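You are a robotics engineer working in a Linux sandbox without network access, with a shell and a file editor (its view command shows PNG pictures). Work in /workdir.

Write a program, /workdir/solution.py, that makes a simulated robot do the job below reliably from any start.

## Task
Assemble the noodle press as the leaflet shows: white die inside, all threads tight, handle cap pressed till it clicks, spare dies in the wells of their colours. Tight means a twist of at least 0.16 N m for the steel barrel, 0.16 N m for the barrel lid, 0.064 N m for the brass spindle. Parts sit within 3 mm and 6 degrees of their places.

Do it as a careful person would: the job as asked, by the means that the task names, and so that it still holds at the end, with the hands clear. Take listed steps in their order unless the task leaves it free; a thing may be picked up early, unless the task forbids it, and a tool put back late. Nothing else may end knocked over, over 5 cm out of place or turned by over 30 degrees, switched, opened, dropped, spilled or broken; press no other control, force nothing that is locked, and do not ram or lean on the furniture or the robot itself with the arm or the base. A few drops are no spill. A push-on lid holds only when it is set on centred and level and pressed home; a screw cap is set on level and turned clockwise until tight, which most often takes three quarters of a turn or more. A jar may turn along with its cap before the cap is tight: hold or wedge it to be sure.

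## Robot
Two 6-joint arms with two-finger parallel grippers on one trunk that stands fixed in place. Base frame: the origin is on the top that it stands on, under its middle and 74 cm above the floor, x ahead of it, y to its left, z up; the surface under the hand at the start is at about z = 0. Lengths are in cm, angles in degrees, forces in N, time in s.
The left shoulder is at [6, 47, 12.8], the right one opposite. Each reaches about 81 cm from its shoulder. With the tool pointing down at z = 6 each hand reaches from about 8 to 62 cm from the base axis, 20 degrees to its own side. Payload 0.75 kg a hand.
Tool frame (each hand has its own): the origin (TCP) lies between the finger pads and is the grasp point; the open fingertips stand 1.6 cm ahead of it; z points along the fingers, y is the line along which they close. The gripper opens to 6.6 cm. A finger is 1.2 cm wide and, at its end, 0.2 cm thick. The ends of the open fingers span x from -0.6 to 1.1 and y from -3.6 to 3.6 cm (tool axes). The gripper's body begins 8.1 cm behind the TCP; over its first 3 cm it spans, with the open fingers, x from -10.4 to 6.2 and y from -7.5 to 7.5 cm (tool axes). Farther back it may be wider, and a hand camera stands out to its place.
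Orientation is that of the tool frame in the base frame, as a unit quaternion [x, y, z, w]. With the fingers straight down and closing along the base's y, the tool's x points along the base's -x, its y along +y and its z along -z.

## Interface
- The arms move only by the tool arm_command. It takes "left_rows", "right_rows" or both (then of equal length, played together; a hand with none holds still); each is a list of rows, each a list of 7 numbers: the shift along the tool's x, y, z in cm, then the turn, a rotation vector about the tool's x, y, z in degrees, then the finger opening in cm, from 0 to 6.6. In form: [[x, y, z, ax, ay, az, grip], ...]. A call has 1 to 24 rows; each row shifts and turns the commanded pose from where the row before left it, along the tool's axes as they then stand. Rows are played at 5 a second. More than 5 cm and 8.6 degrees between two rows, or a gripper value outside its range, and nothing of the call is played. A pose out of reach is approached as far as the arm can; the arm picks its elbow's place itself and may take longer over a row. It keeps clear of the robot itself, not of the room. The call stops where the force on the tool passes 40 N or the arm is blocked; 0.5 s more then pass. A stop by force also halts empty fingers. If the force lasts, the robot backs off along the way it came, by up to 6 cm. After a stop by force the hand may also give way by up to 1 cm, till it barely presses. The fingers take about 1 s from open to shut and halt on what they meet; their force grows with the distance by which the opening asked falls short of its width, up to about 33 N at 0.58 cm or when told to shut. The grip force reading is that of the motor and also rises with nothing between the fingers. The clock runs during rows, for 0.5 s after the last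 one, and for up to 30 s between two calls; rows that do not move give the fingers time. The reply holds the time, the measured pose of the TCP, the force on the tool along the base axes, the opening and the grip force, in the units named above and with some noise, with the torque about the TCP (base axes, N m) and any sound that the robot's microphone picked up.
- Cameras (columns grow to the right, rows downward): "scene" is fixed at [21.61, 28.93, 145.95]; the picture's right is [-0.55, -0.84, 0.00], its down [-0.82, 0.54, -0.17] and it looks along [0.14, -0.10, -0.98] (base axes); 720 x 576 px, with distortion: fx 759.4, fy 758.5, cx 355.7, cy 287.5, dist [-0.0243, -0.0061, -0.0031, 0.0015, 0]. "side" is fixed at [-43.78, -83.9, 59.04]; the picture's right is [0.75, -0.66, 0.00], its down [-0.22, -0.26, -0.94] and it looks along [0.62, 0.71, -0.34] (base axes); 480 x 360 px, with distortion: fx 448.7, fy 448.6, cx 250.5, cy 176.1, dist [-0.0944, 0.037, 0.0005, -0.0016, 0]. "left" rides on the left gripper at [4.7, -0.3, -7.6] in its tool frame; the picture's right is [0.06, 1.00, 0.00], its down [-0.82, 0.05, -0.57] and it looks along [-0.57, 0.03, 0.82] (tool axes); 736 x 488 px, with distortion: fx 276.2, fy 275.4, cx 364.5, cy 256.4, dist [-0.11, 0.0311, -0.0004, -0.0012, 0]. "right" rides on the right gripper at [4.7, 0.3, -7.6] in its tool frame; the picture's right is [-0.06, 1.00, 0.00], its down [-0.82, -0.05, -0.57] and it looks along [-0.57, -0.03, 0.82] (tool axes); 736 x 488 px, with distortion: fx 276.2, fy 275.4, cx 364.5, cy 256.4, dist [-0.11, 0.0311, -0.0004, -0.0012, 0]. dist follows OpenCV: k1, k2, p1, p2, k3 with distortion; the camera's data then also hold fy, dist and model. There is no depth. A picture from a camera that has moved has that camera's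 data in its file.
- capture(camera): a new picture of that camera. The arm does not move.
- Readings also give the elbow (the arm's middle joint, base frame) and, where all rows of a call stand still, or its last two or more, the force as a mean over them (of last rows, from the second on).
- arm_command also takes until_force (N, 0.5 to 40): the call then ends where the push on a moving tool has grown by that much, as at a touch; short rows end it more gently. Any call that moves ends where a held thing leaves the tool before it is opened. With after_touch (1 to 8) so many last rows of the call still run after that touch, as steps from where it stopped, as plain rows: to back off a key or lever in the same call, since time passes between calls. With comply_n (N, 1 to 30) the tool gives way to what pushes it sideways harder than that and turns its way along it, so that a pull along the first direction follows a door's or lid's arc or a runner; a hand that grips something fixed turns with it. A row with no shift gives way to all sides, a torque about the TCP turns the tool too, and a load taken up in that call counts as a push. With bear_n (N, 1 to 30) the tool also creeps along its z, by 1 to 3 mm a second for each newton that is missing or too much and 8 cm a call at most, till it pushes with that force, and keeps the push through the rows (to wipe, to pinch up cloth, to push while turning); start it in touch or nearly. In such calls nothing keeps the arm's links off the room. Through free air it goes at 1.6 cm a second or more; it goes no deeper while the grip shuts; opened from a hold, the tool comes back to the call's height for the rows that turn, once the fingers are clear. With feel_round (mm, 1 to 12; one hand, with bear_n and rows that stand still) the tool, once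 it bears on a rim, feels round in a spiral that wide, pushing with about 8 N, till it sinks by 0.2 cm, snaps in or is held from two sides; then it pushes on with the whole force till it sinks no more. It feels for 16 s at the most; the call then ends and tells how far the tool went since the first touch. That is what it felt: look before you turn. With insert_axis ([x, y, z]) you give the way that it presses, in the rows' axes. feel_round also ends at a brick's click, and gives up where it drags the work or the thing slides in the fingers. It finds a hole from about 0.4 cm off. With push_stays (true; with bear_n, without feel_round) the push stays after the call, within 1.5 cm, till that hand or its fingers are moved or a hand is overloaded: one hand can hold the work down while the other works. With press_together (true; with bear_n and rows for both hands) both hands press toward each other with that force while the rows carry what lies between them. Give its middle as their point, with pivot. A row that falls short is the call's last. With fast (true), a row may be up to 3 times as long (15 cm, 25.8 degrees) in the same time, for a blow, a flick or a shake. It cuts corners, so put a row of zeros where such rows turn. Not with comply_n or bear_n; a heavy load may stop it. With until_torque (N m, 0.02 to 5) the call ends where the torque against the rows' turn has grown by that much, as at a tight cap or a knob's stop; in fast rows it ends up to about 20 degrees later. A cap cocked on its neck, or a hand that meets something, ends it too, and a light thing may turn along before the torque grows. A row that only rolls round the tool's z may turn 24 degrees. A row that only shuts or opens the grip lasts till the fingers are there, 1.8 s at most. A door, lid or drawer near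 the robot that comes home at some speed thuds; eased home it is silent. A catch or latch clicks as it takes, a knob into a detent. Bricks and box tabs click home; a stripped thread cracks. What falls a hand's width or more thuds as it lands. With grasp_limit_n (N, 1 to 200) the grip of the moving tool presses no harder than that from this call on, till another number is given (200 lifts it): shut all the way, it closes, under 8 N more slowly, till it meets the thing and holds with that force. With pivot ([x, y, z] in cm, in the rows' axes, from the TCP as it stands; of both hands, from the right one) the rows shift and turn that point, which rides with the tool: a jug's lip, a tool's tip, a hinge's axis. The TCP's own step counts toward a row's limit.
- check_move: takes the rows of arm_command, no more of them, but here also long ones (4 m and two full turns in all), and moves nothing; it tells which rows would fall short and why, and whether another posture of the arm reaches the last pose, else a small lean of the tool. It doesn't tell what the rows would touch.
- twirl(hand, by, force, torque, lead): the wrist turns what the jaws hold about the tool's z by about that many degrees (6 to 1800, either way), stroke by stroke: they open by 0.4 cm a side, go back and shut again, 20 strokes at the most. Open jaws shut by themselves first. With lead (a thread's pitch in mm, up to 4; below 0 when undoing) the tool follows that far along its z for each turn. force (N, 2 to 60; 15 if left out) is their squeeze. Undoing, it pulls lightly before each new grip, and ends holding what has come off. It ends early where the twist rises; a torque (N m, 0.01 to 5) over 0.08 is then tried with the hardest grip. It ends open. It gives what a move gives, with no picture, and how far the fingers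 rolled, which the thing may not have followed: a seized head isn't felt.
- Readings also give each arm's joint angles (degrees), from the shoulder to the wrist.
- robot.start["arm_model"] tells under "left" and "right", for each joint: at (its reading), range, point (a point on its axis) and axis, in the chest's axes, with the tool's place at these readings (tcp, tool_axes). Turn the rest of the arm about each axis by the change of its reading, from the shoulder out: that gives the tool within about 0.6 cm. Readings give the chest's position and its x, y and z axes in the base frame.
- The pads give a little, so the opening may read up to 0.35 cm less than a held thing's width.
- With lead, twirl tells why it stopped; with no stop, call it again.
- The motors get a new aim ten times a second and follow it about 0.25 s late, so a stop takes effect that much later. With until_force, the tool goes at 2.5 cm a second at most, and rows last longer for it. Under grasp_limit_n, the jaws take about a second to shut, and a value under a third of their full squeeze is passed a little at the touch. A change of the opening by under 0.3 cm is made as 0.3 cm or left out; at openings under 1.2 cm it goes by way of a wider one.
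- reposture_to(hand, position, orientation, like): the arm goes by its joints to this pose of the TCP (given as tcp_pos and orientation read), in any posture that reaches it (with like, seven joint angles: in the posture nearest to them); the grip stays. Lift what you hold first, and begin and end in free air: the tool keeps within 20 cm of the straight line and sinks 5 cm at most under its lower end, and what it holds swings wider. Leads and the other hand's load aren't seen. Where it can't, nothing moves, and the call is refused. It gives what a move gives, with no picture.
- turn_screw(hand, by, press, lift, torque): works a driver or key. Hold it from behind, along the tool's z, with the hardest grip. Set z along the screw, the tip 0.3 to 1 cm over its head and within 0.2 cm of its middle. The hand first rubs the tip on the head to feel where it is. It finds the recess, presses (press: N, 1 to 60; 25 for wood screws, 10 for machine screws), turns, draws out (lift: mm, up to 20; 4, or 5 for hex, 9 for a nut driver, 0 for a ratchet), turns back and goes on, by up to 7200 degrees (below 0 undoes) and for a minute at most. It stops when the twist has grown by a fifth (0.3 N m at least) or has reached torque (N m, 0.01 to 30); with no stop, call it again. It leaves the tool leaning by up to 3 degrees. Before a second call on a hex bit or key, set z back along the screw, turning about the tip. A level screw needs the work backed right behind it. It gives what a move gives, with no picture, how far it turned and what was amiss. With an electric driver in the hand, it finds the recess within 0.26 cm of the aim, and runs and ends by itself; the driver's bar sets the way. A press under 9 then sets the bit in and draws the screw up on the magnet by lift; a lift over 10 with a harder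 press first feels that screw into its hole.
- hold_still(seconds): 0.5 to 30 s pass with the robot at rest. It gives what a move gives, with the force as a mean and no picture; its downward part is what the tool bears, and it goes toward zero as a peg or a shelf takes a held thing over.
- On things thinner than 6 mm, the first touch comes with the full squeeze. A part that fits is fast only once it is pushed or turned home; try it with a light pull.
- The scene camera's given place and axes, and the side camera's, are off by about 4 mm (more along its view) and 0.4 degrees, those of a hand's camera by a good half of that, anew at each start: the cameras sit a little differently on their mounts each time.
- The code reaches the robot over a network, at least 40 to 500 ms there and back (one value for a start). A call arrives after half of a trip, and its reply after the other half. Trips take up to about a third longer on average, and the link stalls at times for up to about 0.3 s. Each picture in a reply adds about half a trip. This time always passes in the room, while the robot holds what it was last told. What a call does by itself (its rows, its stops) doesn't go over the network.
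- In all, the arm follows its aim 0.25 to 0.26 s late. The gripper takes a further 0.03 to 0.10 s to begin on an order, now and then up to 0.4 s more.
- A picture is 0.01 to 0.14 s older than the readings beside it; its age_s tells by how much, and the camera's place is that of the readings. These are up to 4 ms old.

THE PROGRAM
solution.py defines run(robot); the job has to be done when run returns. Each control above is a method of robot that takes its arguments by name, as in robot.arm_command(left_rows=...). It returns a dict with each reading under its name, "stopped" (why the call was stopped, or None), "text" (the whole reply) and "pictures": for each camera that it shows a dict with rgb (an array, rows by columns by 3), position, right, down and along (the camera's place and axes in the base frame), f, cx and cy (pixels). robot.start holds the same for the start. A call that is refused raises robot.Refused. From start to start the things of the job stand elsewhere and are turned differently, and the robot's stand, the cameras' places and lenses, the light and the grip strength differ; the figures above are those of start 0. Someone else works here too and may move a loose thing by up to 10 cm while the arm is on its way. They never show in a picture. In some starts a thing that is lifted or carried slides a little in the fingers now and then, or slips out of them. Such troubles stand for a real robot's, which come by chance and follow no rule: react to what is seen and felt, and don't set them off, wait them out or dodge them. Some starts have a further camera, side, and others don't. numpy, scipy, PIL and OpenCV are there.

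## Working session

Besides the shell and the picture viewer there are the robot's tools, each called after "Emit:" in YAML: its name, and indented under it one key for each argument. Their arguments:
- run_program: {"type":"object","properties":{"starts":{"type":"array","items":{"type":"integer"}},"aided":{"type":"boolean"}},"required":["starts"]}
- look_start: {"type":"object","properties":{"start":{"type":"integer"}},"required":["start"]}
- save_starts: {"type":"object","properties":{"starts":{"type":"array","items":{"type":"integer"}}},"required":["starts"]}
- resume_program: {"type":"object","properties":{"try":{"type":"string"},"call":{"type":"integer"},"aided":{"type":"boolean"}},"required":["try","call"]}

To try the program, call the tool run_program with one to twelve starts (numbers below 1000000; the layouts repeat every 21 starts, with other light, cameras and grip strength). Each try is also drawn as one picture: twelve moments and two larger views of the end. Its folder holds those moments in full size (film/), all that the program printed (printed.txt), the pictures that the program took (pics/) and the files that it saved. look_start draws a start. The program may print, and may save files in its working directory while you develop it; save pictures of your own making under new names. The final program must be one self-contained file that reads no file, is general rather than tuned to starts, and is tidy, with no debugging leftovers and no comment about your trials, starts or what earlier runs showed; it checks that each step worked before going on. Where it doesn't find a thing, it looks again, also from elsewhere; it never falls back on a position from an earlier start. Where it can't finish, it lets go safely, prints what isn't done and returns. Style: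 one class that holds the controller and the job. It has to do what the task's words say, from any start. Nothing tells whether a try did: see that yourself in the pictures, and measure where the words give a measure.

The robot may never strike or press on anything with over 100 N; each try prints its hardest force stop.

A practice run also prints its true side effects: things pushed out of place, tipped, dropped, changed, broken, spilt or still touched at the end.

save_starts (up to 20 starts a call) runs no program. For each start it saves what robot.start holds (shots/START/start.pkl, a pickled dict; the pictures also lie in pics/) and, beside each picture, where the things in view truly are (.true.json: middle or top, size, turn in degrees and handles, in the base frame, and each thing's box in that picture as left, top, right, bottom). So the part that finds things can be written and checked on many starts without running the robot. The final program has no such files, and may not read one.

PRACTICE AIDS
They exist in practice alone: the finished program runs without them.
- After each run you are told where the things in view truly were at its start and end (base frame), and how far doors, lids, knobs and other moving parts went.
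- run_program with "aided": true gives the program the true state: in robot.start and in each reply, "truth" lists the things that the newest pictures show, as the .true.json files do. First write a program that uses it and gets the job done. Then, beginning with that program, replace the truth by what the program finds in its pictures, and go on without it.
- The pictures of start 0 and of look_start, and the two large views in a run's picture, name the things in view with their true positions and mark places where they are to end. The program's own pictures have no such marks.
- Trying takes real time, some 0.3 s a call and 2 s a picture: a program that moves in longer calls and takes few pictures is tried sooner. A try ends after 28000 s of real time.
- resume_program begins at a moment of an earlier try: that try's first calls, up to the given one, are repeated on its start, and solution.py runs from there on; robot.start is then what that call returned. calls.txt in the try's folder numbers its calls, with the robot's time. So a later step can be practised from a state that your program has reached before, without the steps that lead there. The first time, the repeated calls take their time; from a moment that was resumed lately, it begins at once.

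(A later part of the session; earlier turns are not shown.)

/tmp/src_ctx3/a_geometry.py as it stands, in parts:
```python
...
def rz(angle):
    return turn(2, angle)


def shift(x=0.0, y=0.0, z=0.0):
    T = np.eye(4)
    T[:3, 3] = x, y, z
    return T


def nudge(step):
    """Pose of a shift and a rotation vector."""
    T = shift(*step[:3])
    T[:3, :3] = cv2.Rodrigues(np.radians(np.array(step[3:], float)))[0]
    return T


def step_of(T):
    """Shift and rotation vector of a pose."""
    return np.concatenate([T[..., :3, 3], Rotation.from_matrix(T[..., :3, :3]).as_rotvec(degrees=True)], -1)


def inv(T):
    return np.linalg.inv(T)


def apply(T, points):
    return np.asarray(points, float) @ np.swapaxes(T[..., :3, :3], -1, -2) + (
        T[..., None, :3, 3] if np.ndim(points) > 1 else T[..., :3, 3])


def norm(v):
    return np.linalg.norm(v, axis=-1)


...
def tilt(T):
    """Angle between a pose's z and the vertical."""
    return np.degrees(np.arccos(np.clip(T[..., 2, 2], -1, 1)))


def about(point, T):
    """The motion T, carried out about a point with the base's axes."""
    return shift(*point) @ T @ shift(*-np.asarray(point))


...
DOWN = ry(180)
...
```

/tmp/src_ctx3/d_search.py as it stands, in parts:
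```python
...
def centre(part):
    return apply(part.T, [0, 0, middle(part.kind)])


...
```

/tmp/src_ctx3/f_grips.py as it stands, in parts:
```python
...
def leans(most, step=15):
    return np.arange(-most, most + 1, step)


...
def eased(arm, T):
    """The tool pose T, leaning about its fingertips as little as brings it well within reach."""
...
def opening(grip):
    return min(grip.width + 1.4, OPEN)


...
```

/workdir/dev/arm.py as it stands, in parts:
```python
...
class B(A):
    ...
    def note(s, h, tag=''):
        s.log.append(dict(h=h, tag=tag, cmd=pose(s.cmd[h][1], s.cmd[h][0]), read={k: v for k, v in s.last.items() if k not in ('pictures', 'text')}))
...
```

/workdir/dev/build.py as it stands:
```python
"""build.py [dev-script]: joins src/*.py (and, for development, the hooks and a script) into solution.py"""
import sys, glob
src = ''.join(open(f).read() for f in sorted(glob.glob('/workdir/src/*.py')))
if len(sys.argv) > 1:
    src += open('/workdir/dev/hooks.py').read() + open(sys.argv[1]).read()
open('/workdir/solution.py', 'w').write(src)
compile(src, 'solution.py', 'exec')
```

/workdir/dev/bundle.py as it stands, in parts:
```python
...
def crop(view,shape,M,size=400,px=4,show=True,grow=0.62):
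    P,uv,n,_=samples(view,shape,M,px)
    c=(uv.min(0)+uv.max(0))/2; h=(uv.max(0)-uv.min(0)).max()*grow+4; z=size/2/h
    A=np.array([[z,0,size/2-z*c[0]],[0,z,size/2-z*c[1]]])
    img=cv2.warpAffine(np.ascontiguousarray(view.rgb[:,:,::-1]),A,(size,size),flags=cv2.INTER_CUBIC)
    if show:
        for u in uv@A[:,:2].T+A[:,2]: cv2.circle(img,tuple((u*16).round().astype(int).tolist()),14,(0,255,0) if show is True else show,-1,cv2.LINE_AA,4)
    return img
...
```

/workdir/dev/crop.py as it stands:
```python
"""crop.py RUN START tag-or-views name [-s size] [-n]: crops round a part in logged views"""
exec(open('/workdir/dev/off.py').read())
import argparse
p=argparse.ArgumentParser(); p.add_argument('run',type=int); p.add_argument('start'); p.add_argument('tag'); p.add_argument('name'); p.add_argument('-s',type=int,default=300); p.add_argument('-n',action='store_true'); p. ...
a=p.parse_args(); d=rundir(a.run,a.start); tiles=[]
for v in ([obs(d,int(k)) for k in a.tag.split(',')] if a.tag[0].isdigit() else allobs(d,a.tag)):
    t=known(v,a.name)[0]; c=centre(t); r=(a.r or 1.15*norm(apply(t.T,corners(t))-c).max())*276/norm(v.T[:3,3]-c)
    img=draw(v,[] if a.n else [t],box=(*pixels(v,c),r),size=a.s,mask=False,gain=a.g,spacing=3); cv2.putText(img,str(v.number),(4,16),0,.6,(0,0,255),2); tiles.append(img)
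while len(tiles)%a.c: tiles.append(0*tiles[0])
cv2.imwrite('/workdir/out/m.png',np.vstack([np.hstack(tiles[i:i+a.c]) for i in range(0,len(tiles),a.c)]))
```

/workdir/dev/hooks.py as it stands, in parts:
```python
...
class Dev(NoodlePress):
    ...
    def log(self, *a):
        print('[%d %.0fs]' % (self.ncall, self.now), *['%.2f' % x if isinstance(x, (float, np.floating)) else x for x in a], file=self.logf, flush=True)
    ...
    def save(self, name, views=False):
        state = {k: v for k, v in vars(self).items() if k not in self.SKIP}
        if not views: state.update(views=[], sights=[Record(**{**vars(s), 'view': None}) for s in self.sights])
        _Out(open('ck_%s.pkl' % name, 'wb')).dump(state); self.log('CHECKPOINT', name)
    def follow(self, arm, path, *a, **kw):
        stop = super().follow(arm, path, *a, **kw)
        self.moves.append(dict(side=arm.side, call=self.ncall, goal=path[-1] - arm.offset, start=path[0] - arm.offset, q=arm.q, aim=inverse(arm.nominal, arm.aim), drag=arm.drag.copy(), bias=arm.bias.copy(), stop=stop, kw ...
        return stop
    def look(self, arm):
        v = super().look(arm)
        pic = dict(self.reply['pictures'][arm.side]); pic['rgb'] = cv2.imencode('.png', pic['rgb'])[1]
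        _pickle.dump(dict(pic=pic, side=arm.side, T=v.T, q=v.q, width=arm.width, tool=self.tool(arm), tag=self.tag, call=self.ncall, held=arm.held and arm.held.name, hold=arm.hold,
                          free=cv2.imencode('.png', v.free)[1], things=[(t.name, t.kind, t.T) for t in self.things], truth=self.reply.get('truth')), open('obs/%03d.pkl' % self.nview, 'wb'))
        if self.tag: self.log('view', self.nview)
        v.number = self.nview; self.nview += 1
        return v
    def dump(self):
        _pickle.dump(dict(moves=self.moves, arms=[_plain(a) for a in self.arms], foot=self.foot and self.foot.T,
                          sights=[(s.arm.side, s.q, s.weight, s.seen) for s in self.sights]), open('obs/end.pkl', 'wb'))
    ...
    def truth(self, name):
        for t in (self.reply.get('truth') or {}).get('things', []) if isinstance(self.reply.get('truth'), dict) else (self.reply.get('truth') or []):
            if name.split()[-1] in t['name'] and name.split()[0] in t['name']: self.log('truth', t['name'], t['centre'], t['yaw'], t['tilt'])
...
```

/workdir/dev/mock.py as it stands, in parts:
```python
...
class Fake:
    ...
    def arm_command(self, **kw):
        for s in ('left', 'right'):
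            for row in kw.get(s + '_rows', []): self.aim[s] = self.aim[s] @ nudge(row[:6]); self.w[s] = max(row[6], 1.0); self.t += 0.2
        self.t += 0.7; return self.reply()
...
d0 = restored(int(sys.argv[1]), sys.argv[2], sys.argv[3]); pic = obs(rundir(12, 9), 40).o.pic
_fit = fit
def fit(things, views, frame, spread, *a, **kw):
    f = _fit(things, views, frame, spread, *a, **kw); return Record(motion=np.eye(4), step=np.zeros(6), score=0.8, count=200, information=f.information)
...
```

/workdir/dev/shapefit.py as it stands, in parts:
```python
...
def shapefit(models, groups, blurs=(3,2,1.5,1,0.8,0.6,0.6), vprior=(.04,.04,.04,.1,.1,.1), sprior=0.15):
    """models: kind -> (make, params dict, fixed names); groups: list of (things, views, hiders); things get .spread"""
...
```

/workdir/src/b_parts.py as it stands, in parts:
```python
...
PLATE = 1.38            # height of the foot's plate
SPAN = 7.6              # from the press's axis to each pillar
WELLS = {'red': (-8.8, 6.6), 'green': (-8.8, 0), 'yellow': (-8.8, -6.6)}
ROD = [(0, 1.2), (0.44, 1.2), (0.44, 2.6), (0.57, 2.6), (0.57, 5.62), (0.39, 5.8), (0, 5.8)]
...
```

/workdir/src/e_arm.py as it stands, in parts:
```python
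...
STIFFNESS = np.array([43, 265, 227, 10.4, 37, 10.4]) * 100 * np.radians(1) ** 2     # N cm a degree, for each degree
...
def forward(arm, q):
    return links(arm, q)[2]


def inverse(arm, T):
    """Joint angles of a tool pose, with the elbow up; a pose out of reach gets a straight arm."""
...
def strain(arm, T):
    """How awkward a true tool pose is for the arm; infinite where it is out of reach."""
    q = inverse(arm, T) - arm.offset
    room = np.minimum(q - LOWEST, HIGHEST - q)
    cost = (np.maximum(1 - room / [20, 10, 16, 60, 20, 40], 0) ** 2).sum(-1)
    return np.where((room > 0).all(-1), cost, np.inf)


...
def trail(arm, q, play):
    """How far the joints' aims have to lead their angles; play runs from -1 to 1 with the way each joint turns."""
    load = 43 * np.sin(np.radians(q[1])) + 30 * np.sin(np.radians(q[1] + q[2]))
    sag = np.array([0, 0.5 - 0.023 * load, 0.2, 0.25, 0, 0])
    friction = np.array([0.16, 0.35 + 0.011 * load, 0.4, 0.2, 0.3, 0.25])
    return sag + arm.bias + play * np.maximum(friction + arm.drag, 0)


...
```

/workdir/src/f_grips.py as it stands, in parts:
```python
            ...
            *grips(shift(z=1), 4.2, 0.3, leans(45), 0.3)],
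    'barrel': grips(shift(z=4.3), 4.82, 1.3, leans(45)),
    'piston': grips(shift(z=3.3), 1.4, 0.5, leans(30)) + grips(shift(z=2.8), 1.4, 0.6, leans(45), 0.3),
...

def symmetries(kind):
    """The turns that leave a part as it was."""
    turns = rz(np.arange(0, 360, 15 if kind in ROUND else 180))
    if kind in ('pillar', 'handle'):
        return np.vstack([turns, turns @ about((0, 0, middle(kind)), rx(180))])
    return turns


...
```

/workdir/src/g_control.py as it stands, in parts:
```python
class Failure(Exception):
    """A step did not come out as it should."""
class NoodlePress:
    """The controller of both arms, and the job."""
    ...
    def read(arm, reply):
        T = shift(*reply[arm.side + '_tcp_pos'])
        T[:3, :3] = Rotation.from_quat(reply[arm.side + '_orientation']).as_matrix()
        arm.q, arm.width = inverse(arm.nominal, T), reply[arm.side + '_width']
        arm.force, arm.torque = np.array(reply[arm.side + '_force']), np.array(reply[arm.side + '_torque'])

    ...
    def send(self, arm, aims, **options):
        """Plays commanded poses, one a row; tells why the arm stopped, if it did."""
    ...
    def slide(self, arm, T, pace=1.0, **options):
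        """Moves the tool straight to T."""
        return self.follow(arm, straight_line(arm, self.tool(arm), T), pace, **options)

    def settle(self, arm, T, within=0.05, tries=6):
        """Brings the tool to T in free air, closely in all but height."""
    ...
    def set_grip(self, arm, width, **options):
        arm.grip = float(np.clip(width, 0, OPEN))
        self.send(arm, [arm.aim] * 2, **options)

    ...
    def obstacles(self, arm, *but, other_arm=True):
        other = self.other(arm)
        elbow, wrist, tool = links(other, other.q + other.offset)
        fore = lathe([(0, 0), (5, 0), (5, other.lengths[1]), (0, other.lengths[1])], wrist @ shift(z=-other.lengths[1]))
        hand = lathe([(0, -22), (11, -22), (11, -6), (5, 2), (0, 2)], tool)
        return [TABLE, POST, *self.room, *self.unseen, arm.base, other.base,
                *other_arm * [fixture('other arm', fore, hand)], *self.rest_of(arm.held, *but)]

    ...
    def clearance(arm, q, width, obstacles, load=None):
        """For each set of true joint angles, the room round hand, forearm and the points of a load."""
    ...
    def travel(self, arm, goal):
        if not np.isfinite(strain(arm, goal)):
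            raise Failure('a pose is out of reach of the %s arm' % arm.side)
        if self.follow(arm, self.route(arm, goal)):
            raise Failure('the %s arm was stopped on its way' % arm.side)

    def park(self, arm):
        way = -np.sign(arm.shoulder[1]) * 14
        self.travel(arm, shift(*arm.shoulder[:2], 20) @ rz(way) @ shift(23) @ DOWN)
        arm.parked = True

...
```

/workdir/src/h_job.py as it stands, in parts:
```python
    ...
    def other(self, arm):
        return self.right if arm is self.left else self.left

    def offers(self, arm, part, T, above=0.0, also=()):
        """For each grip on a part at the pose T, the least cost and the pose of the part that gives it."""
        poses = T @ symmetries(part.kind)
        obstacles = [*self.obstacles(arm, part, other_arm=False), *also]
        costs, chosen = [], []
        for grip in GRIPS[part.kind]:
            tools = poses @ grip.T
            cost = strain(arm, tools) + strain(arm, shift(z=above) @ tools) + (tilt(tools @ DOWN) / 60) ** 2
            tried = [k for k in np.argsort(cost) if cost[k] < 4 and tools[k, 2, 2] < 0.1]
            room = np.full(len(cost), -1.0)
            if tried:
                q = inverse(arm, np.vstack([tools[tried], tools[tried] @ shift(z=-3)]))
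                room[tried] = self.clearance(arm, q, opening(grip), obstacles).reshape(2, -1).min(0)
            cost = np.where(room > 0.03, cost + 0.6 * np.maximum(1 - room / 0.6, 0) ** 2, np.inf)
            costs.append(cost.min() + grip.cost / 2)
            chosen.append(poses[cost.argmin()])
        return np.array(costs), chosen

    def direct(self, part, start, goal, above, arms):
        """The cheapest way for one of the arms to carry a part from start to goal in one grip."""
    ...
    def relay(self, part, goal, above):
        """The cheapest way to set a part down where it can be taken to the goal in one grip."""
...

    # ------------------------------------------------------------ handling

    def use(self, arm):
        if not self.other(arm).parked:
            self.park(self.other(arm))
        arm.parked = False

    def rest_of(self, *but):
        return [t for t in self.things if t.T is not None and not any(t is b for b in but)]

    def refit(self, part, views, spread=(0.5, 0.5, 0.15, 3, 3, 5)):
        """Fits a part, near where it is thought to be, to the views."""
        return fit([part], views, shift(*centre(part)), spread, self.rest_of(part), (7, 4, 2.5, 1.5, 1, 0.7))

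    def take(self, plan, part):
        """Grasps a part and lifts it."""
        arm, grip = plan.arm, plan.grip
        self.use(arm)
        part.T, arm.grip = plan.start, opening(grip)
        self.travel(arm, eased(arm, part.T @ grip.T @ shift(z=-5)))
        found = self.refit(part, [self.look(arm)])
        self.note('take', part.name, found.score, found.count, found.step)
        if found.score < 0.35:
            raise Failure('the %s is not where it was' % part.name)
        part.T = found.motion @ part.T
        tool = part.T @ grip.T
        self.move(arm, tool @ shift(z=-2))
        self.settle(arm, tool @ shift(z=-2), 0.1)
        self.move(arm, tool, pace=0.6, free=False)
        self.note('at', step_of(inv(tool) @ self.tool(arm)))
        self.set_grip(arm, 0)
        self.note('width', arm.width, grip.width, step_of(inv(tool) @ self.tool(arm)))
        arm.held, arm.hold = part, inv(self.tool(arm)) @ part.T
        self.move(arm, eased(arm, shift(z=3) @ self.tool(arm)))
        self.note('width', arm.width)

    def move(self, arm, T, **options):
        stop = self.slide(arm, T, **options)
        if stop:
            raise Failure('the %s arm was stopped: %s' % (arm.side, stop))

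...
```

```bash
cd /workdir
python3 - <<'E'
p='src/h_job.py'; s=open(p).read()
a=s.index('    # ------------------------------------------------------------ handling')
s=s[:a]+'''    # ------------------------------------------------------------ handling

    def use(self, arm):
        if not self.other(arm).parked:
            self.park(self.other(arm))
        arm.parked = False

    def rest_of(self, *but):
        return [t for t in self.things if t.T is not None and not any(t is b for b in but)]

    def refit(self, part, views, spread=(0.5, 0.5, 0.1, 2, 2, 5)):
        """Fits a part, near where it is thought to be, to the views."""
        return fit([part], views, shift(*centre(part)), spread, self.rest_of(part), (7, 4, 2.5, 1.5, 1, 0.7))

    def move(self, arm, T, **options):
        stop = self.slide(arm, T, **options)
        if stop:
            raise Failure('the %s arm was stopped: %s' % (arm.side, stop))

    def close_on(self, arm, part, grip):
        """Goes in from the pose in front of a grip, and shuts the fingers on the part."""
        tool = part.T @ grip.T
        self.move(arm, tool @ shift(z=-2))
        self.settle(arm, tool @ shift(z=-2), 0.1)
        self.move(arm, tool, pace=0.6, free=False)
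        self.set_grip(arm, 0)
        error = step_of(inv(tool) @ self.tool(arm))
        self.note('grip', part.name, arm.width - grip.width, error)
        if not -0.45 < arm.width - grip.width < 0.35:
            raise Failure('the fingers did not close on the %s' % part.name)
        return inv(grip.T @ nudge(error * [1, 0, 1, 0, 1, 1]))

    def take(self, plan, part):
        """Looks at a part from close by, grasps it and lifts it."""
        arm, grip = plan.arm, plan.grip
        self.use(arm)
        part.T, arm.grip = plan.start, opening(grip)
        self.travel(arm, eased(arm, part.T @ grip.T @ shift(z=-5)))
        found = self.refit(part, [self.look(arm)])
        self.note('take', part.name, arm.side, 'lean', tilt(part.T @ grip.T @ DOWN), found.score, found.count, found.step)
        if found.score < 0.4:
            raise Failure('the %s is not where it was' % part.name)
        part.T = found.motion @ part.T
        arm.hold, arm.held = self.close_on(arm, part, grip), part
        self.move(arm, eased(arm, shift(z=3) @ self.tool(arm)))

    def sight_load(self, arm):
        """Corrects where the load sits in the hand."""
        view, part = self.look(arm), arm.held
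        part.T = self.tool(arm) @ arm.hold
        starts = [(0, 0, 0), (0.35, 0, 0), (-0.35, 0, 0), (0, 0.35, 0), (0, -0.35, 0), (0, 0, 8), (0, 0, -8)]
        fits = [fit([part], [view], self.tool(arm) @ shift(z=1), [0.2, 0.05, 0.15, 1, 4, 1.5], (), (4, 2.5, 1.5, 1, 0.7, 0.6),
                    (x, 0, z, 0, pitch, 0)) for x, z, pitch in starts]
        found = max(fits, key=lambda f: f.score - 0.1 * norm(f.step[:3]) - 0.005 * norm(f.step[3:]))
        self.note('load', found.score, found.count, found.step)
        part.T = found.motion @ part.T
        arm.hold = inv(self.tool(arm)) @ part.T

    def hover(self, arm, goal, height):
        """Brings the load that high over its goal, and corrects by sight."""
        self.travel(arm, shift(z=height + 0.8) @ goal @ inv(arm.hold))
        self.sight_load(arm)
        tool = shift(z=height) @ goal @ inv(arm.hold)
        self.move(arm, tool, pace=0.5)
        self.settle(arm, tool)
        self.note('over', step_of(inv(goal) @ arm.held.T), 'lean', tilt(tool @ DOWN))

    def sink(self, arm, goal, deepest=-0.7):
        """Lowers the load toward its goal till it rests on something; tells how much higher it stays."""
        aimed = height = arm.held.T[2, 3] - goal[2, 3]
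        while aimed > deepest:
            aimed, before = max(aimed - 0.3, deepest), height
            self.move(arm, shift(z=aimed) @ goal @ inv(arm.hold), pace=0.2, free=False)
            height = arm.held.T[2, 3] - goal[2, 3]
            self.note('sink', aimed, step_of(inv(goal) @ arm.held.T), arm.force)
            if height > aimed + 0.35 and height > before - 0.12:
                break
        return height

    def wiggle(self, arm, goal, height):
        """Rubs the load round on what it rests on, lightly, so that it may find its way in."""
        shares = np.sin(np.linspace(0, np.pi, 40))
        poses = [shift(z=height - 0.4) @ goal @ shift(*apply(rz(28 * k), [0.22 * share, 0, 0]))
                 @ rz(8 * share * np.sin(k / 3) * (arm.held.kind == 'handle')) for k, share in enumerate(shares)]
        if self.follow(arm, inverse(arm, np.array(poses) @ inv(arm.hold)), pace=0.12, free=False):
            raise Failure('the %s arm was stopped' % arm.side)

    def push(self, arm, point, force):
        """Bears straight down on a point of the hand or its load for a moment; tells what was heard."""
        q = arm.q + arm.offset
        lever = (apply(forward(arm, q + 0.1 * np.eye(6)), apply(inv(forward(arm, q)), point)) - point)[:, 2] / 0.1
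        give = -force * lever / STIFFNESS
        play = np.clip(give / 0.1, -1, 1)
        return self.send(arm, [forward(arm.nominal, arm.q + trail(arm, arm.q, play) + share * give)
                               for share in (0.2, 0.4, 0.6, 0.8, 1, 1, 1)])

    def let_go(self, arm, width):
        self.move(arm, self.tool(arm), free=False)
        arm.held = None
        self.set_grip(arm, width)
        self.move(arm, eased(arm, self.tool(arm) @ shift(z=-4.5)))

    # ------------------------------------------------------------ threads

    def swing(self, arm, part, tools, width):
        """For each of the tool poses, how far it can be turned clockwise about an upright part's axis."""
        poses = about(part.T[:3, 3], rz(-np.arange(0, 310, 10)))[None] @ tools[:, None]
        q = inverse(arm, poses)
        good = np.isfinite(strain(arm, poses))
        good[:, 1:] &= np.abs(np.diff(q, axis=1)).max(2) < 30
        good = np.cumprod(good, 1) > 0
        if good.any():
            good[good] = self.clearance(arm, q[good], width, self.obstacles(arm, part)) > 0
        return 10 * (np.cumprod(good, 1).sum(1) - 1)

    def stroke(self, arm, part, torque, step):
        """Turns a part that the fingers hold as far as the arm can, or till it takes that torque.

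        Tells the angle and whether the part is tight.
        """
        start, angle, felt = self.tool(arm), 0, 0
        span = self.swing(arm, part, start[None], arm.width)[0]
        self.note('stroke', span, 'lean', tilt(start @ DOWN), arm.q)

        def turn_to(goal):
            angles = np.linspace(angle, goal, 8)
            poses = np.array([shift(z=-0.2 - LEAD * a / 360) @ about(part.T[:3, 3], rz(-a)) @ start for a in angles])
            if self.follow(arm, inverse(arm, poses), pace=2, rest=2, free=False):
                raise Failure('the %s arm was stopped' % arm.side)
            return goal

        while angle < span and felt < torque:
            angle = turn_to(min(angle + (step if felt < 0.4 * torque else 2.5), span))
            felt = (arm.torque[2] + STIFFNESS[5] / 100 * np.degrees(1) * arm.miss[5]) / 2
            self.note('tw', angle, 'felt', felt, 'miss', arm.miss[5], 'z', self.tool(arm)[2, 3], arm.torque, arm.width)
        if felt >= 0.4 * torque:
            turn_to(angle - 6)
        part.T = shift(z=-LEAD * angle / 360) @ part.T
        return angle, felt >= torque

    def screw(self, arm, part, torque, step):
        """Turns a part that has been set on its thread, stroke by stroke, till it is tight."""
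        arm.held, total = None, 0
        grips = TWISTS[part.kind]
        while total < 1200:
            angle, tight = self.stroke(arm, part, torque, step)
            total += angle
            self.let_go(arm, opening(grips[0]))
            self.look(arm); self.truth(part.name)
            if tight:
                self.note('tight', total)
                return
            poses = part.T @ symmetries(part.kind)
            tools = np.vstack([poses @ grip.T for grip in grips])
            k = (self.swing(arm, part, tools, arm.grip) - 2 * tilt(tools @ DOWN)).argmax()
            part.T = poses[k % len(poses)]
            self.travel(arm, eased(arm, tools[k] @ shift(z=-4.5)))
            self.close_on(arm, part, grips[k // len(poses)])
        raise Failure('the %s does not get tight' % part.name)

    # ------------------------------------------------------------ the job

    def steps(self):
        """The parts in the leaflet's order, each with its place on the foot and how deep it goes in."""
        named = {p.name: p for p in self.parts}
        pillars = [p for p in self.parts if p.kind == 'pillar']
        return [(named['bowl'], shift(z=PLATE), 0.5),
                (pillars[0], shift(0, -SPAN, 1.47), 1.2), (pillars[1], shift(0, SPAN, 1.47), 1.2),
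                (named['bridge'], shift(z=7.17) @ rz(90), 1.2),
                (named['white die'], shift(z=8.22), 0.75),
                (named['barrel'], shift(z=8.24), 1.6),
                (named['piston'], shift(z=10.8), 3.3),
                (named['lid'], shift(z=13.23), 0.9),
                (named['spindle'], shift(z=13.7), 1.9),
                (named['handle'], shift(z=17.5) @ rz(90), 2.1),
                (named['cap'], shift(z=18.7), 0.9),
                *((named[tint + ' die'], shift(*xy, 1.44), 0.45) for tint, xy in WELLS.items())]
'''
s=s.replace("cost = strain(arm, tools) + strain(arm, shift(z=above) @ tools) + (tilt(tools @ DOWN) / 60) ** 2",
"cost = strain(arm, tools) + strain(arm, shift(z=above) @ tools) + (tilt(tools @ DOWN) / 60) ** 2\n            if above > 1 and part.kind in TWISTS:\n                cost += strain(arm, poses @ rz(-40) @ grip.T) / 4")
open(p,'w').write(s)
p='src/f_grips.py'; s=open(p).read()
s=s.replace("'barrel': grips(shift(z=4.3), 4.82, 1.3, leans(45)),","'barrel': grips(shift(z=4.3), 5, 1.3, leans(45)),").replace("5.78","5.8")
s=s.replace('''

def symmetries''','''
TWISTS = {kind: grips(shift(z=z), width, reach, leans(24, 8), aside=0.1)
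          for kind, z, width, reach in (('barrel', 4.3, 5, 1.3), ('lid', 0.65, 5.8, 0.45), ('spindle', 3.2, 2.56, 0.55))}


def symmetries''')
open(p,'w').write(s)
p='src/b_parts.py'; s=open(p).read()
s=s.replace("WELLS = {","LEAD = 0.3              # of all threads, per turn\nWELLS = {")
open(p,'w').write(s)
E
cat > dev/x6.py <<'E'
def fetch(d, part, goal, depth, arms):
    plan = d.direct(part, part.T, goal, depth + 1.2, arms); d.log('direct', plan.cost)
    if plan.cost > 1.6:
        r = d.relay(part, goal, depth + 1.2); d.log('relay', r.cost, r.goal[:3, 3])
        if r.cost + 0.5 < plan.cost:
            d.take(r, part); d.hover(r.arm, r.goal, 0.6); d.sink(r.arm, r.goal); d.let_go(r.arm, opening(r.grip))
            f = d.refit(part, [d.look(r.arm)]); part.T = f.motion @ part.T; d.log('after', f.score, f.step); d.truth(part.name)
            plan = d.direct(part, part.T, goal, depth + 1.2, arms); d.log('direct', plan.cost)
    d.take(plan, part)
    return plan
def run(robot):
    d = Dev(robot, '/workdir/runs/017_start9/ck_orb.pkl'); d.tag = 'job'; L, R = d.arms
    try:
        for k, (part, place, depth) in enumerate(d.steps()):
            if k < 8 and part.kind != 'pillar': part.T = d.foot.T @ place
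        part, place, depth = d.steps()[8]; goal = d.foot.T @ place
        plan = fetch(d, part, goal, depth, [L]); arm = L
        d.hover(arm, plan.goal, depth + 0.4); d.look(arm); d.truth('brass spindle'); d.save('sp_over')
        h = d.sink(arm, plan.goal); d.look(arm); d.truth('brass spindle'); d.save('sp_on')
        part.T = shift(z=h) @ plan.goal
        d.screw(arm, part, 0.14, 12)
        d.save('s8')
    except Exception: d.log(_tb.format_exc()); print('FAILED')
    finally:
        d.dump(); print('real %.0f robot %.0f calls %d' % (_time.time() - d.t0, d.now, d.ncall))
E
cd dev; python3 - <<'E'
s=open('mock.py').read()
s=s.replace("self.w[s] = max(row[6], 1.0)","self.w[s] = row[6] or WIDTH[0]")
s=s.replace("_fit = fit\n","WIDTH = [1]; _close = NoodlePress.close_on\ndef close_on(self, arm, part, grip):\n    WIDTH[0] = grip.width; return _close(self, arm, part, grip)\nNoodlePress.close_on = close_on\n_fit = fit\n")
open('mock.py','w').write(s)
E
python3 mock.py 17 9 orb dev/x6.py; grep -v "tw \|sink\|view" /tmp/mock/log.txt | cut -c1-200 | tail -50
```

```text
FAILED
real 53 robot 391 calls 718
[542 1128s] direct 2.05
[542 1128s] relay 3.28 [44.   40.92  2.48]
[545 6s] take spindle left lean 39.07 0.80 200 [0. 0. 0. 0. 0. 0.]
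[548 12s] grip spindle 0.00 [-0. -0. -0.  0. -0. -0.]
[552 23s] load 0.80 200 [0. 0. 0. 0. 0. 0.]
[553 24s] over [-0.  -0.   2.3  0.  -0.  -0. ] lean 50.00
[554 24s] CHECKPOINT sp_over
[566 40s] CHECKPOINT sp_on
[566 40s] stroke 70 lean 50.00 [-64.66  44.23  52.92  48.68  88.35  84.14]
[582 77s] grip spindle 0.00 [-0.  0. -0.  0.  0.  0.]
[582 77s] stroke 300 lean 0.00 [ -46.47   47.51   32.85   -1.     98.68 -133.86]
[616 156s] grip spindle 0.00 [ 0. -0.  0. -0. -0.  0.]
[616 156s] stroke 300 lean 0.00 [ -46.47   47.37   33.57   -1.     98.09 -133.86]
[650 234s] grip spindle 0.00 [ 0. -0.  0. -0. -0. -0.]
[650 234s] stroke 300 lean 0.00 [ -46.47   47.25   34.27   -1.     97.52 -133.85]
[684 313s] grip spindle 0.00 [ 0. -0.  0. -0. -0. -0.]
[684 313s] stroke 300 lean 0.00 [ -46.47   47.14   34.95   -1.     96.95 -133.85]
[718 391s] grip spindle 0.00 [ 0. -0.  0. -0. -0. -0.]
[718 391s] Traceback (most recent call last):
  File "<string>", line 21, in run
  File "<string>", line 1437, in screw
Failure: the spindle does not get tight
```

```bash
cd /workdir; python3 dev/build.py dev/x6.py
```

```text
(no output)
```

Emit:
resume_program:
  try: "017_start9"
  call: 542
  aided: true

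```text
start 9: the program ran to its end; ended at 1565 s after 186 calls; force stops 0; side effects: np spindle is still touched; picture: runs/018_start9/film.png
truly, at the start (base frame, cm): noodle bowl middle [40.6, 27.3, 3.3], turned 174.0 degrees; steel pillar middle [31.5, 24.8, 4.7], turned -90.0 degrees; steel pillar middle [48.5, 40.6, 4.7], turned -15.0 degrees; press bridge middle [36.7, 44.1, 2.1], turned 52.0 degrees; white noodle die middle [16.8, 36.2, 1.7], turned 122.0 degrees; red noodle die middle [23.0, 10.3, 2.0], turned -58.0 degrees; green noodle die middle [30.6, -15.8, 2.0], turned 24.0 degrees; yellow noodle die middle [49.8, -7.0, 2.0], turned -173.0 degrees; orange piston middle [25.9, 31.3, 3.1], turned -89.0 degrees; cross handle middle [26.3, -23.0, 1.8], turned -167.0 degrees; steel barrel middle [19.5, 23.0, 4.1], turned 172.0 degrees; barrel lid middle [22.5, 2.7, 2.4], turned 83.0 degrees; brass spindle middle [34.5, -5.2, 2.5], turned -7.0 degrees; handle cap middle [36.6, -24.0, 2.0], turned -180.0 degrees; pastry board middle [34.5, 8.8, 1.7], turned -90.0 degrees; press foot middle [39.1, 8.8, 2.6], turned -90.0 degrees
truly, at the end (base frame, cm): noodle bowl middle [42.1, 8.7, 4.7], turned 95.0 degrees; steel pillar middle [42.1, 16.4, 6.2], turned -32.0 degrees; steel pillar middle [42.0, 1.2, 6.2], turned 36.0 degrees; press bridge middle [42.0, 8.9, 9.3], turned 89.0 degrees; red noodle die middle [23.0, 10.3, 2.0], turned -58.0 degrees; green noodle die middle [30.6, -15.8, 2.0], turned 24.0 degrees; yellow noodle die middle [49.8, -7.0, 2.0], turned -173.0 degrees; cross handle middle [26.3, -23.0, 1.8], turned -167.0 degrees; steel barrel middle [42.0, 8.9, 12.4], turned -12.0 degrees; barrel lid middle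 [42.0, 8.9, 15.6], turned -146.0 degrees; brass spindle middle [42.0, 8.9, 18.3], turned 36.0 degrees; handle cap middle [36.6, -24.0, 2.0], turned -180.0 degrees; press foot middle [39.1, 8.8, 2.6], turned -90.0 degrees; yellow t-shirt middle [31.6, -41.2, 1.2], its own corners (two of the hem, then the upper outer ends) [[19.1, -34.1, 0.2], [20.4, -33.8, 1.2], [29.2, -42.2, 1.6], [29.7, -43.8, 0.5]], the middle of its top edge [21.8, -48.3, 0.9], 25% lying open; pastry board middle [34.5, 8.8, 1.7], turned -90.0 degrees; noodle press leaflet middle [61.9, 38.8, 13.3], turned -90.0 degrees
FAILED
real 1162 robot 1565 calls 728
```

```bash
cd /workdir; grep -v "None | $" runs/018_start9/log.txt | cut -c1-150
```

```text
[542 1128s] direct 2.05
[542 1128s] relay 3.28 [44.   40.92  2.48]
[545 1164s] view 133
[545 1164s] take spindle left lean 39.07 0.58 115 [ 0.09  0.3  -0.11 -0.3  -0.97 -0.1 ]
[550 1172s] grip spindle -0.09 [ 0.11  0.03  0.01 -0.11 -0.01  0.34]
[554 1184s] view 134
[554 1184s] load 0.66 117 [-0.03  0.03 -0.03  0.53  0.38  1.53]
[558 1190s] over [ 0.01 -0.04  2.41 -0.35 -0.02 -0.27] lean 49.61
[559 1190s] view 135
[559 1190s] truth brass spindle [42.0, 8.9, 20.3] -136.00 1
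[559 1190s] CHECKPOINT sp_over
[560 1192s] sink 2.11 [ 0.    0.05  2.24  0.05 -0.08  0.06] [ 0.2 -1.1 -0.2]
[561 1194s] sink 1.81 [-0.05 -0.01  1.97  0.14  0.06  0.16] [ 0.  -1.3 -1. ]
[562 1196s] sink 1.51 [-0.06 -0.06  1.44 -0.05  0.12 -0.01] [ 0.1  1.5 -1.5]
[563 1197s] sink 1.21 [-0.02 -0.06  1.26  0.16 -0.04  0.26] [-1.1 -0.1 -1.6]
[564 1198s] sink 0.91 [-0.05 -0.09  1.   -0.34  0.05 -0.04] [-1.1  0.6 -1.5]
[565 1200s] sink 0.61 [-0.1  -0.06  0.99 -0.23  0.4  -0.3 ] [-0.4  0.6  0.7]
[566 1200s] view 136
[566 1200s] truth brass spindle [42.0, 8.9, 18.9] -135.00 0
[566 1200s] CHECKPOINT sp_on
[566 1200s] stroke 70 lean 50.16 [-64.48  42.91  51.78  48.92  89.27  85.21]
[567 1203s] tw 12 felt -0.00 miss -0.39 z 19.75 [0.11 0.02 0.07] 2.47
[568 1205s] tw 24 felt 0.01 miss -0.33 z 19.73 [0.2  0.07 0.08] 2.47
[569 1207s] tw 36 felt -0.04 miss -0.87 z 19.76 [0.28 0.1  0.07] 2.47
[570 1210s] tw 48 felt -0.09 miss -1.05 z 19.74 [ 0.01 -0.06  0.  ] 2.47
[571 1212s] tw 60 felt -0.06 miss -1.19 z 19.74 [0.15 0.02 0.09] 2.47
[572 1213s] tw 70 felt -0.15 miss -1.58 z 19.74 [ 0.12  0.04 -0.01] 2.47
[576 1218s] view 137
[576 1218s] truth brass spindle [42.1, 8.9, 18.9] 155.00 0
[587 1245s] grip spindle -0.09 [ 0.02  0.01  0.51 -0.22 -0.32  0.18]
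[587 1245s] stroke 300 lean 0.39 [ -46.51   48.85   28.16   -0.94  102.41 -133.72]
[588 1247s] tw 12 felt 0.00 miss 0.13 z 19.56 [ 0.19  0.06 -0.02] 2.47
[589 1250s] tw 24 felt 0.01 miss 0.14 z 19.55 [ 0.15  0.2  -0.01] 2.47
[590 1252s] tw 36 felt 0.02 miss 0.20 z 19.54 [0.12 0.2  0.  ] 2.47
[591 1254s] tw 48 felt -0.01 miss 0.07 z 19.54 [ 0.2   0.19 -0.03] 2.47
[592 1256s] tw 60 felt 0.00 miss 0.08 z 19.53 [ 0.04  0.15 -0.01] 2.47
[593 1259s] tw 72 felt -0.00 miss 0.04 z 19.55 [-0.22 -0.07 -0.01] 2.47
[594 1261s] tw 84 felt 0.03 miss 0.35 z 19.59 [-0.15 -0.12 -0.01] 2.47
[595 1263s] tw 96 felt 0.01 miss 0.06 z 19.52 [-0.3  -0.07  0.  ] 2.47
[596 1265s] tw 108 felt 0.01 miss 0.05 z 19.50 [0.05 0.1  0.01] 2.47
[597 1268s] tw 120 felt 0.04 miss 0.18 z 19.50 [-0.15 -0.11  0.04] 2.47
[598 1270s] tw 132 felt 0.01 miss 0.05 z 19.50 [ 0.03 -0.01  0.01] 2.47
[599 1272s] tw 144 felt -0.01 miss 0.08 z 19.49 [ 0.07  0.1  -0.03] 2.47
[600 1274s] tw 156 felt 0.02 miss 0.16 z 19.50 [-0.02  0.04  0.01] 2.47
[601 1277s] tw 168 felt 0.04 miss 0.36 z 19.49 [-0.11 -0.04  0.01] 2.47
[602 1279s] tw 180 felt -0.01 miss -0.08 z 19.49 [0.12 0.26 0.  ] 2.47
[603 1281s] tw 192 felt -0.01 miss -0.01 z 19.48 [ 0.1   0.08 -0.01] 2.47
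[604 1284s] tw 204 felt 0.00 miss 0.28 z 19.47 [ 0.    0.06 -0.05] 2.47
[605 1286s] tw 216 felt -0.00 miss -0.02 z 19.45 [-0.06 -0.09  0.  ] 2.47
[606 1288s] tw 228 felt 0.02 miss 0.18 z 19.44 [0.12 0.1  0.01] 2.47
[607 1290s] tw 240 felt 0.03 miss 0.02 z 19.44 [0.15 0.07 0.06] 2.47
[608 1293s] tw 252 felt 0.02 miss 0.21 z 19.44 [0.02 0.12 0.01] 2.47
[609 1295s] tw 264 felt 0.03 miss 0.16 z 19.42 [0.12 0.07 0.04] 2.47
[610 1297s] tw 276 felt 0.03 miss 0.07 z 19.43 [ 0.05 -0.02  0.04] 2.47
[611 1300s] tw 288 felt 0.01 miss 0.11 z 19.43 [ 0.06 -0.08  0.  ] 2.47
[612 1302s] tw 300 felt 0.01 miss 0.15 z 19.41 [ 0.14  0.09 -0.01] 2.47
[616 1307s] view 138
[616 1307s] truth brass spindle [42.0, 8.9, 18.7] -146.00 0
[622 1325s] grip spindle -0.09 [-0.02  0.09  0.35 -0.3  -0.41  0.18]
[622 1325s] stroke 300 lean 0.51 [ -46.55   48.61   28.78   -0.94  102.15 -133.75]
[623 1327s] tw 12 felt 0.03 miss 0.15 z 19.48 [0.09 0.03 0.04] 2.47
[624 1329s] tw 24 felt 0.01 miss 0.12 z 19.46 [-0.15  0.03  0.  ] 2.47
[625 1331s] tw 36 felt 0.03 miss 0.12 z 19.43 [0.24 0.1  0.04] 2.47
[626 1334s] tw 48 felt 0.04 miss 0.19 z 19.45 [-0.13 -0.02  0.04] 2.47
[627 1336s] tw 60 felt 0.01 miss 0.14 z 19.42 [0.2  0.01 0.  ] 2.47
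[628 1338s] tw 72 felt 0.01 miss 0.19 z 19.41 [ 0.29  0.2  -0.01] 2.47
[629 1340s] tw 84 felt -0.01 miss -0.08 z 19.40 [0.09 0.04 0.  ] 2.47
[630 1342s] tw 96 felt 0.05 miss 0.17 z 19.40 [-0.05  0.02  0.06] 2.47
[631 1345s] tw 108 felt 0.02 miss 0.03 z 19.39 [0.08 0.08 0.03] 2.47
[632 1347s] tw 120 felt 0.01 miss 0.18 z 19.39 [-0.12  0.02 -0.02] 2.47
[633 1349s] tw 132 felt 0.04 miss 0.08 z 19.38 [0.02 0.08 0.06] 2.47
[634 1351s] tw 144 felt -0.00 miss 0.03 z 19.39 [-0.23 -0.01 -0.01] 2.47
[635 1354s] tw 156 felt -0.00 miss 0.02 z 19.37 [ 0.05  0.19 -0.01] 2.47
[636 1356s] tw 168 felt 0.03 miss 0.17 z 19.36 [ 0.01 -0.07  0.03] 2.47
[637 1358s] tw 180 felt 0.02 miss -0.02 z 19.35 [0.08 0.11 0.05] 2.47
[638 1360s] tw 192 felt 0.02 miss 0.07 z 19.37 [0.12 0.34 0.02] 2.47
[639 1363s] tw 204 felt 0.03 miss 0.05 z 19.35 [0.12 0.16 0.06] 2.47
[640 1365s] tw 216 felt 0.01 miss -0.01 z 19.34 [0.2  0.22 0.02] 2.47
[641 1367s] tw 228 felt 0.03 miss 0.15 z 19.34 [0.09 0.12 0.03] 2.47
[642 1370s] tw 240 felt -0.00 miss 0.05 z 19.32 [ 0.11  0.21 -0.01] 2.47
[643 1372s] tw 252 felt 0.00 miss 0.11 z 19.33 [ 0.09  0.04 -0.01] 2.47
[644 1374s] tw 264 felt 0.04 miss 0.24 z 19.32 [0.14 0.12 0.04] 2.47
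[645 1376s] tw 276 felt 0.03 miss 0.24 z 19.32 [-0.15 -0.15  0.02] 2.47
[646 1379s] tw 288 felt 0.02 miss 0.02 z 19.31 [-0.01 -0.11  0.04] 2.47
[647 1381s] tw 300 felt 0.04 miss 0.26 z 19.32 [-0.23 -0.05  0.04] 2.47
[651 1386s] view 139
[651 1386s] truth brass spindle [42.1, 8.8, 18.6] -86.00 0
[658 1406s] grip spindle -0.09 [-0.    0.03  0.45 -0.3  -0.25 -0.05]
[658 1406s] stroke 300 lean 0.39 [ -46.47   48.38   29.87   -1.05  101.17 -133.92]
[659 1408s] tw 12 felt 0.03 miss 0.14 z 19.13 [ 0.03 -0.03  0.04] 2.47
[660 1410s] tw 24 felt 0.01 miss 0.06 z 19.12 [0.11 0.04 0.01] 2.47
[661 1413s] tw 36 felt -0.00 miss 0.10 z 19.15 [ 0.01 -0.04 -0.02] 2.47
[662 1415s] tw 48 felt 0.00 miss -0.01 z 19.10 [-0.14 -0.15  0.01] 2.47
[663 1417s] tw 60 felt 0.02 miss 0.08 z 19.09 [-0.01 -0.1   0.03] 2.45
[664 1420s] tw 72 felt -0.03 miss -0.04 z 19.09 [-0.18 -0.03 -0.06] 2.45
[665 1422s] tw 84 felt 0.02 miss 0.09 z 19.06 [-0.25 -0.13  0.02] 2.45
[666 1424s] tw 96 felt -0.00 miss -0.05 z 19.04 [-0.03 -0.09  0.  ] 2.45
[667 1426s] tw 108 felt 0.02 miss 0.16 z 19.06 [-0.12 -0.11  0.01] 2.45
[668 1428s] tw 120 felt -0.00 miss 0.05 z 19.06 [-0.13 -0.02 -0.01] 2.45
[669 1431s] tw 132 felt 0.02 miss 0.20 z 19.03 [-0.08 -0.14  0.  ] 2.45
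[670 1433s] tw 144 felt -0.02 miss -0.07 z 19.02 [ 0.02  0.16 -0.02] 2.45
[671 1435s] tw 156 felt 0.00 miss 0.08 z 18.99 [ 0.12  0.09 -0.01] 2.45
[672 1437s] tw 168 felt 0.02 miss 0.35 z 19.00 [-0.14 -0.18 -0.02] 2.45
[673 1440s] tw 180 felt 0.03 miss 0.25 z 18.98 [-0.1  -0.16  0.02] 2.45
[674 1442s] tw 192 felt 0.01 miss 0.16 z 18.96 [-0.16  0.    0.  ] 2.45
[675 1444s] tw 204 felt 0.02 miss 0.04 z 18.96 [0.19 0.09 0.03] 2.45
[676 1446s] tw 216 felt 0.03 miss 0.23 z 18.96 [-0.08  0.03  0.02] 2.45
[677 1449s] tw 228 felt -0.00 miss 0.08 z 18.96 [ 0.09 -0.04 -0.02] 2.45
[678 1451s] tw 240 felt 0.02 miss 0.03 z 18.95 [-0.03  0.03  0.03] 2.45
[679 1453s] tw 252 felt 0.01 miss 0.03 z 18.94 [-0.23 -0.16  0.02] 2.45
[680 1455s] tw 264 felt 0.00 miss 0.14 z 18.92 [ 0.05  0.14 -0.02] 2.45
[681 1458s] tw 276 felt 0.01 miss 0.14 z 18.93 [-0.2  -0.06  0.  ] 2.45
[682 1460s] tw 288 felt 0.01 miss 0.16 z 18.93 [ 0.02  0.02 -0.01] 2.45
[683 1462s] tw 300 felt 0.00 miss 0.09 z 18.92 [ 0.    0.08 -0.01] 2.45
[687 1467s] view 140
[687 1467s] truth brass spindle [42.0, 8.9, 18.5] -24.00 0
[692 1484s] grip spindle -0.09 [-0.04  0.05  0.1  -0.07  0.    0.12]
[692 1484s] stroke 300 lean 0.07 [ -46.46   47.86   30.59   -1.05  100.62 -133.74]
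[693 1486s] tw 12 felt 0.05 miss 0.39 z 19.21 [0.19 0.19 0.03] 2.47
[694 1488s] tw 24 felt 0.02 miss 0.15 z 19.22 [-0.16 -0.15  0.01] 2.47
[695 1491s] tw 36 felt -0.00 miss 0.05 z 19.20 [ 0.09  0.08 -0.01] 2.47
[696 1493s] tw 48 felt 0.02 miss 0.14 z 19.19 [0.13 0.09 0.02] 2.47
[697 1495s] tw 60 felt 0.01 miss 0.26 z 19.18 [ 0.11  0.01 -0.02] 2.47
[698 1497s] tw 72 felt 0.04 miss 0.14 z 19.17 [ 0.15 -0.03  0.05] 2.47
[699 1500s] tw 84 felt -0.01 miss 0.15 z 19.17 [ 0.1   0.17 -0.05] 2.47
[700 1502s] tw 96 felt 0.02 miss 0.15 z 19.16 [ 0.   -0.05  0.01] 2.47
[701 1504s] tw 108 felt 0.01 miss 0.12 z 19.15 [ 0.06  0.11 -0.01] 2.47
[702 1506s] tw 120 felt 0.02 miss 0.22 z 19.15 [-0.08 -0.01  0.  ] 2.47
[703 1509s] tw 132 felt 0.02 miss 0.36 z 19.14 [ 0.07  0.02 -0.02] 2.47
[704 1511s] tw 144 felt 0.05 miss 0.11 z 19.13 [-0.06  0.07  0.09] 2.47
[705 1513s] tw 156 felt 0.05 miss 0.27 z 19.16 [-0.16 -0.12  0.05] 2.47
[706 1515s] tw 168 felt 0.03 miss 0.25 z 19.12 [0.1  0.11 0.02] 2.47
[707 1518s] tw 180 felt 0.02 miss 0.29 z 19.12 [ 0.11  0.08 -0.01] 2.47
[708 1520s] tw 192 felt 0.02 miss 0.14 z 19.11 [0.07 0.06 0.01] 2.47
[709 1522s] tw 204 felt -0.01 miss 0.01 z 19.10 [ 0.18  0.11 -0.03] 2.47
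[710 1524s] tw 216 felt 0.02 miss 0.19 z 19.11 [-0.22 -0.13  0.01] 2.47
[711 1527s] tw 228 felt -0.01 miss 0.02 z 19.08 [ 0.09  0.09 -0.03] 2.47
[712 1529s] tw 240 felt -0.01 miss 0.03 z 19.08 [ 0.11  0.06 -0.02] 2.47
[713 1531s] tw 252 felt 0.02 miss 0.17 z 19.08 [0.1  0.06 0.01] 2.47
[714 1533s] tw 264 felt 0.03 miss 0.29 z 19.07 [0.37 0.13 0.  ] 2.47
[715 1536s] tw 276 felt 0.03 miss 0.14 z 19.07 [-0.03 -0.07  0.03] 2.47
[716 1538s] tw 288 felt -0.02 miss 0.00 z 19.09 [-0.1  -0.14 -0.04] 2.47
[717 1540s] tw 300 felt 0.02 miss 0.21 z 19.07 [0.08 0.02 0.  ] 2.47
[721 1545s] view 141
[721 1545s] truth brass spindle [42.0, 8.9, 18.3] 36.00 0
[728 1565s] grip spindle -0.09 [-0.03 -0.01  0.17  0.02 -0.24 -0.04]
[728 1565s] Traceback (most recent call last):
  File "solution.py", line 1548, in run
    d.screw(arm, part, 0.14, 12)
    ~~~~~~~^^^^^^^^^^^^^^^^^^^^^
  File "solution.py", line 1437, in screw
    raise Failure('the %s does not get tight' % part.name)
<run_path>.Failure: the spindle does not get tight
```

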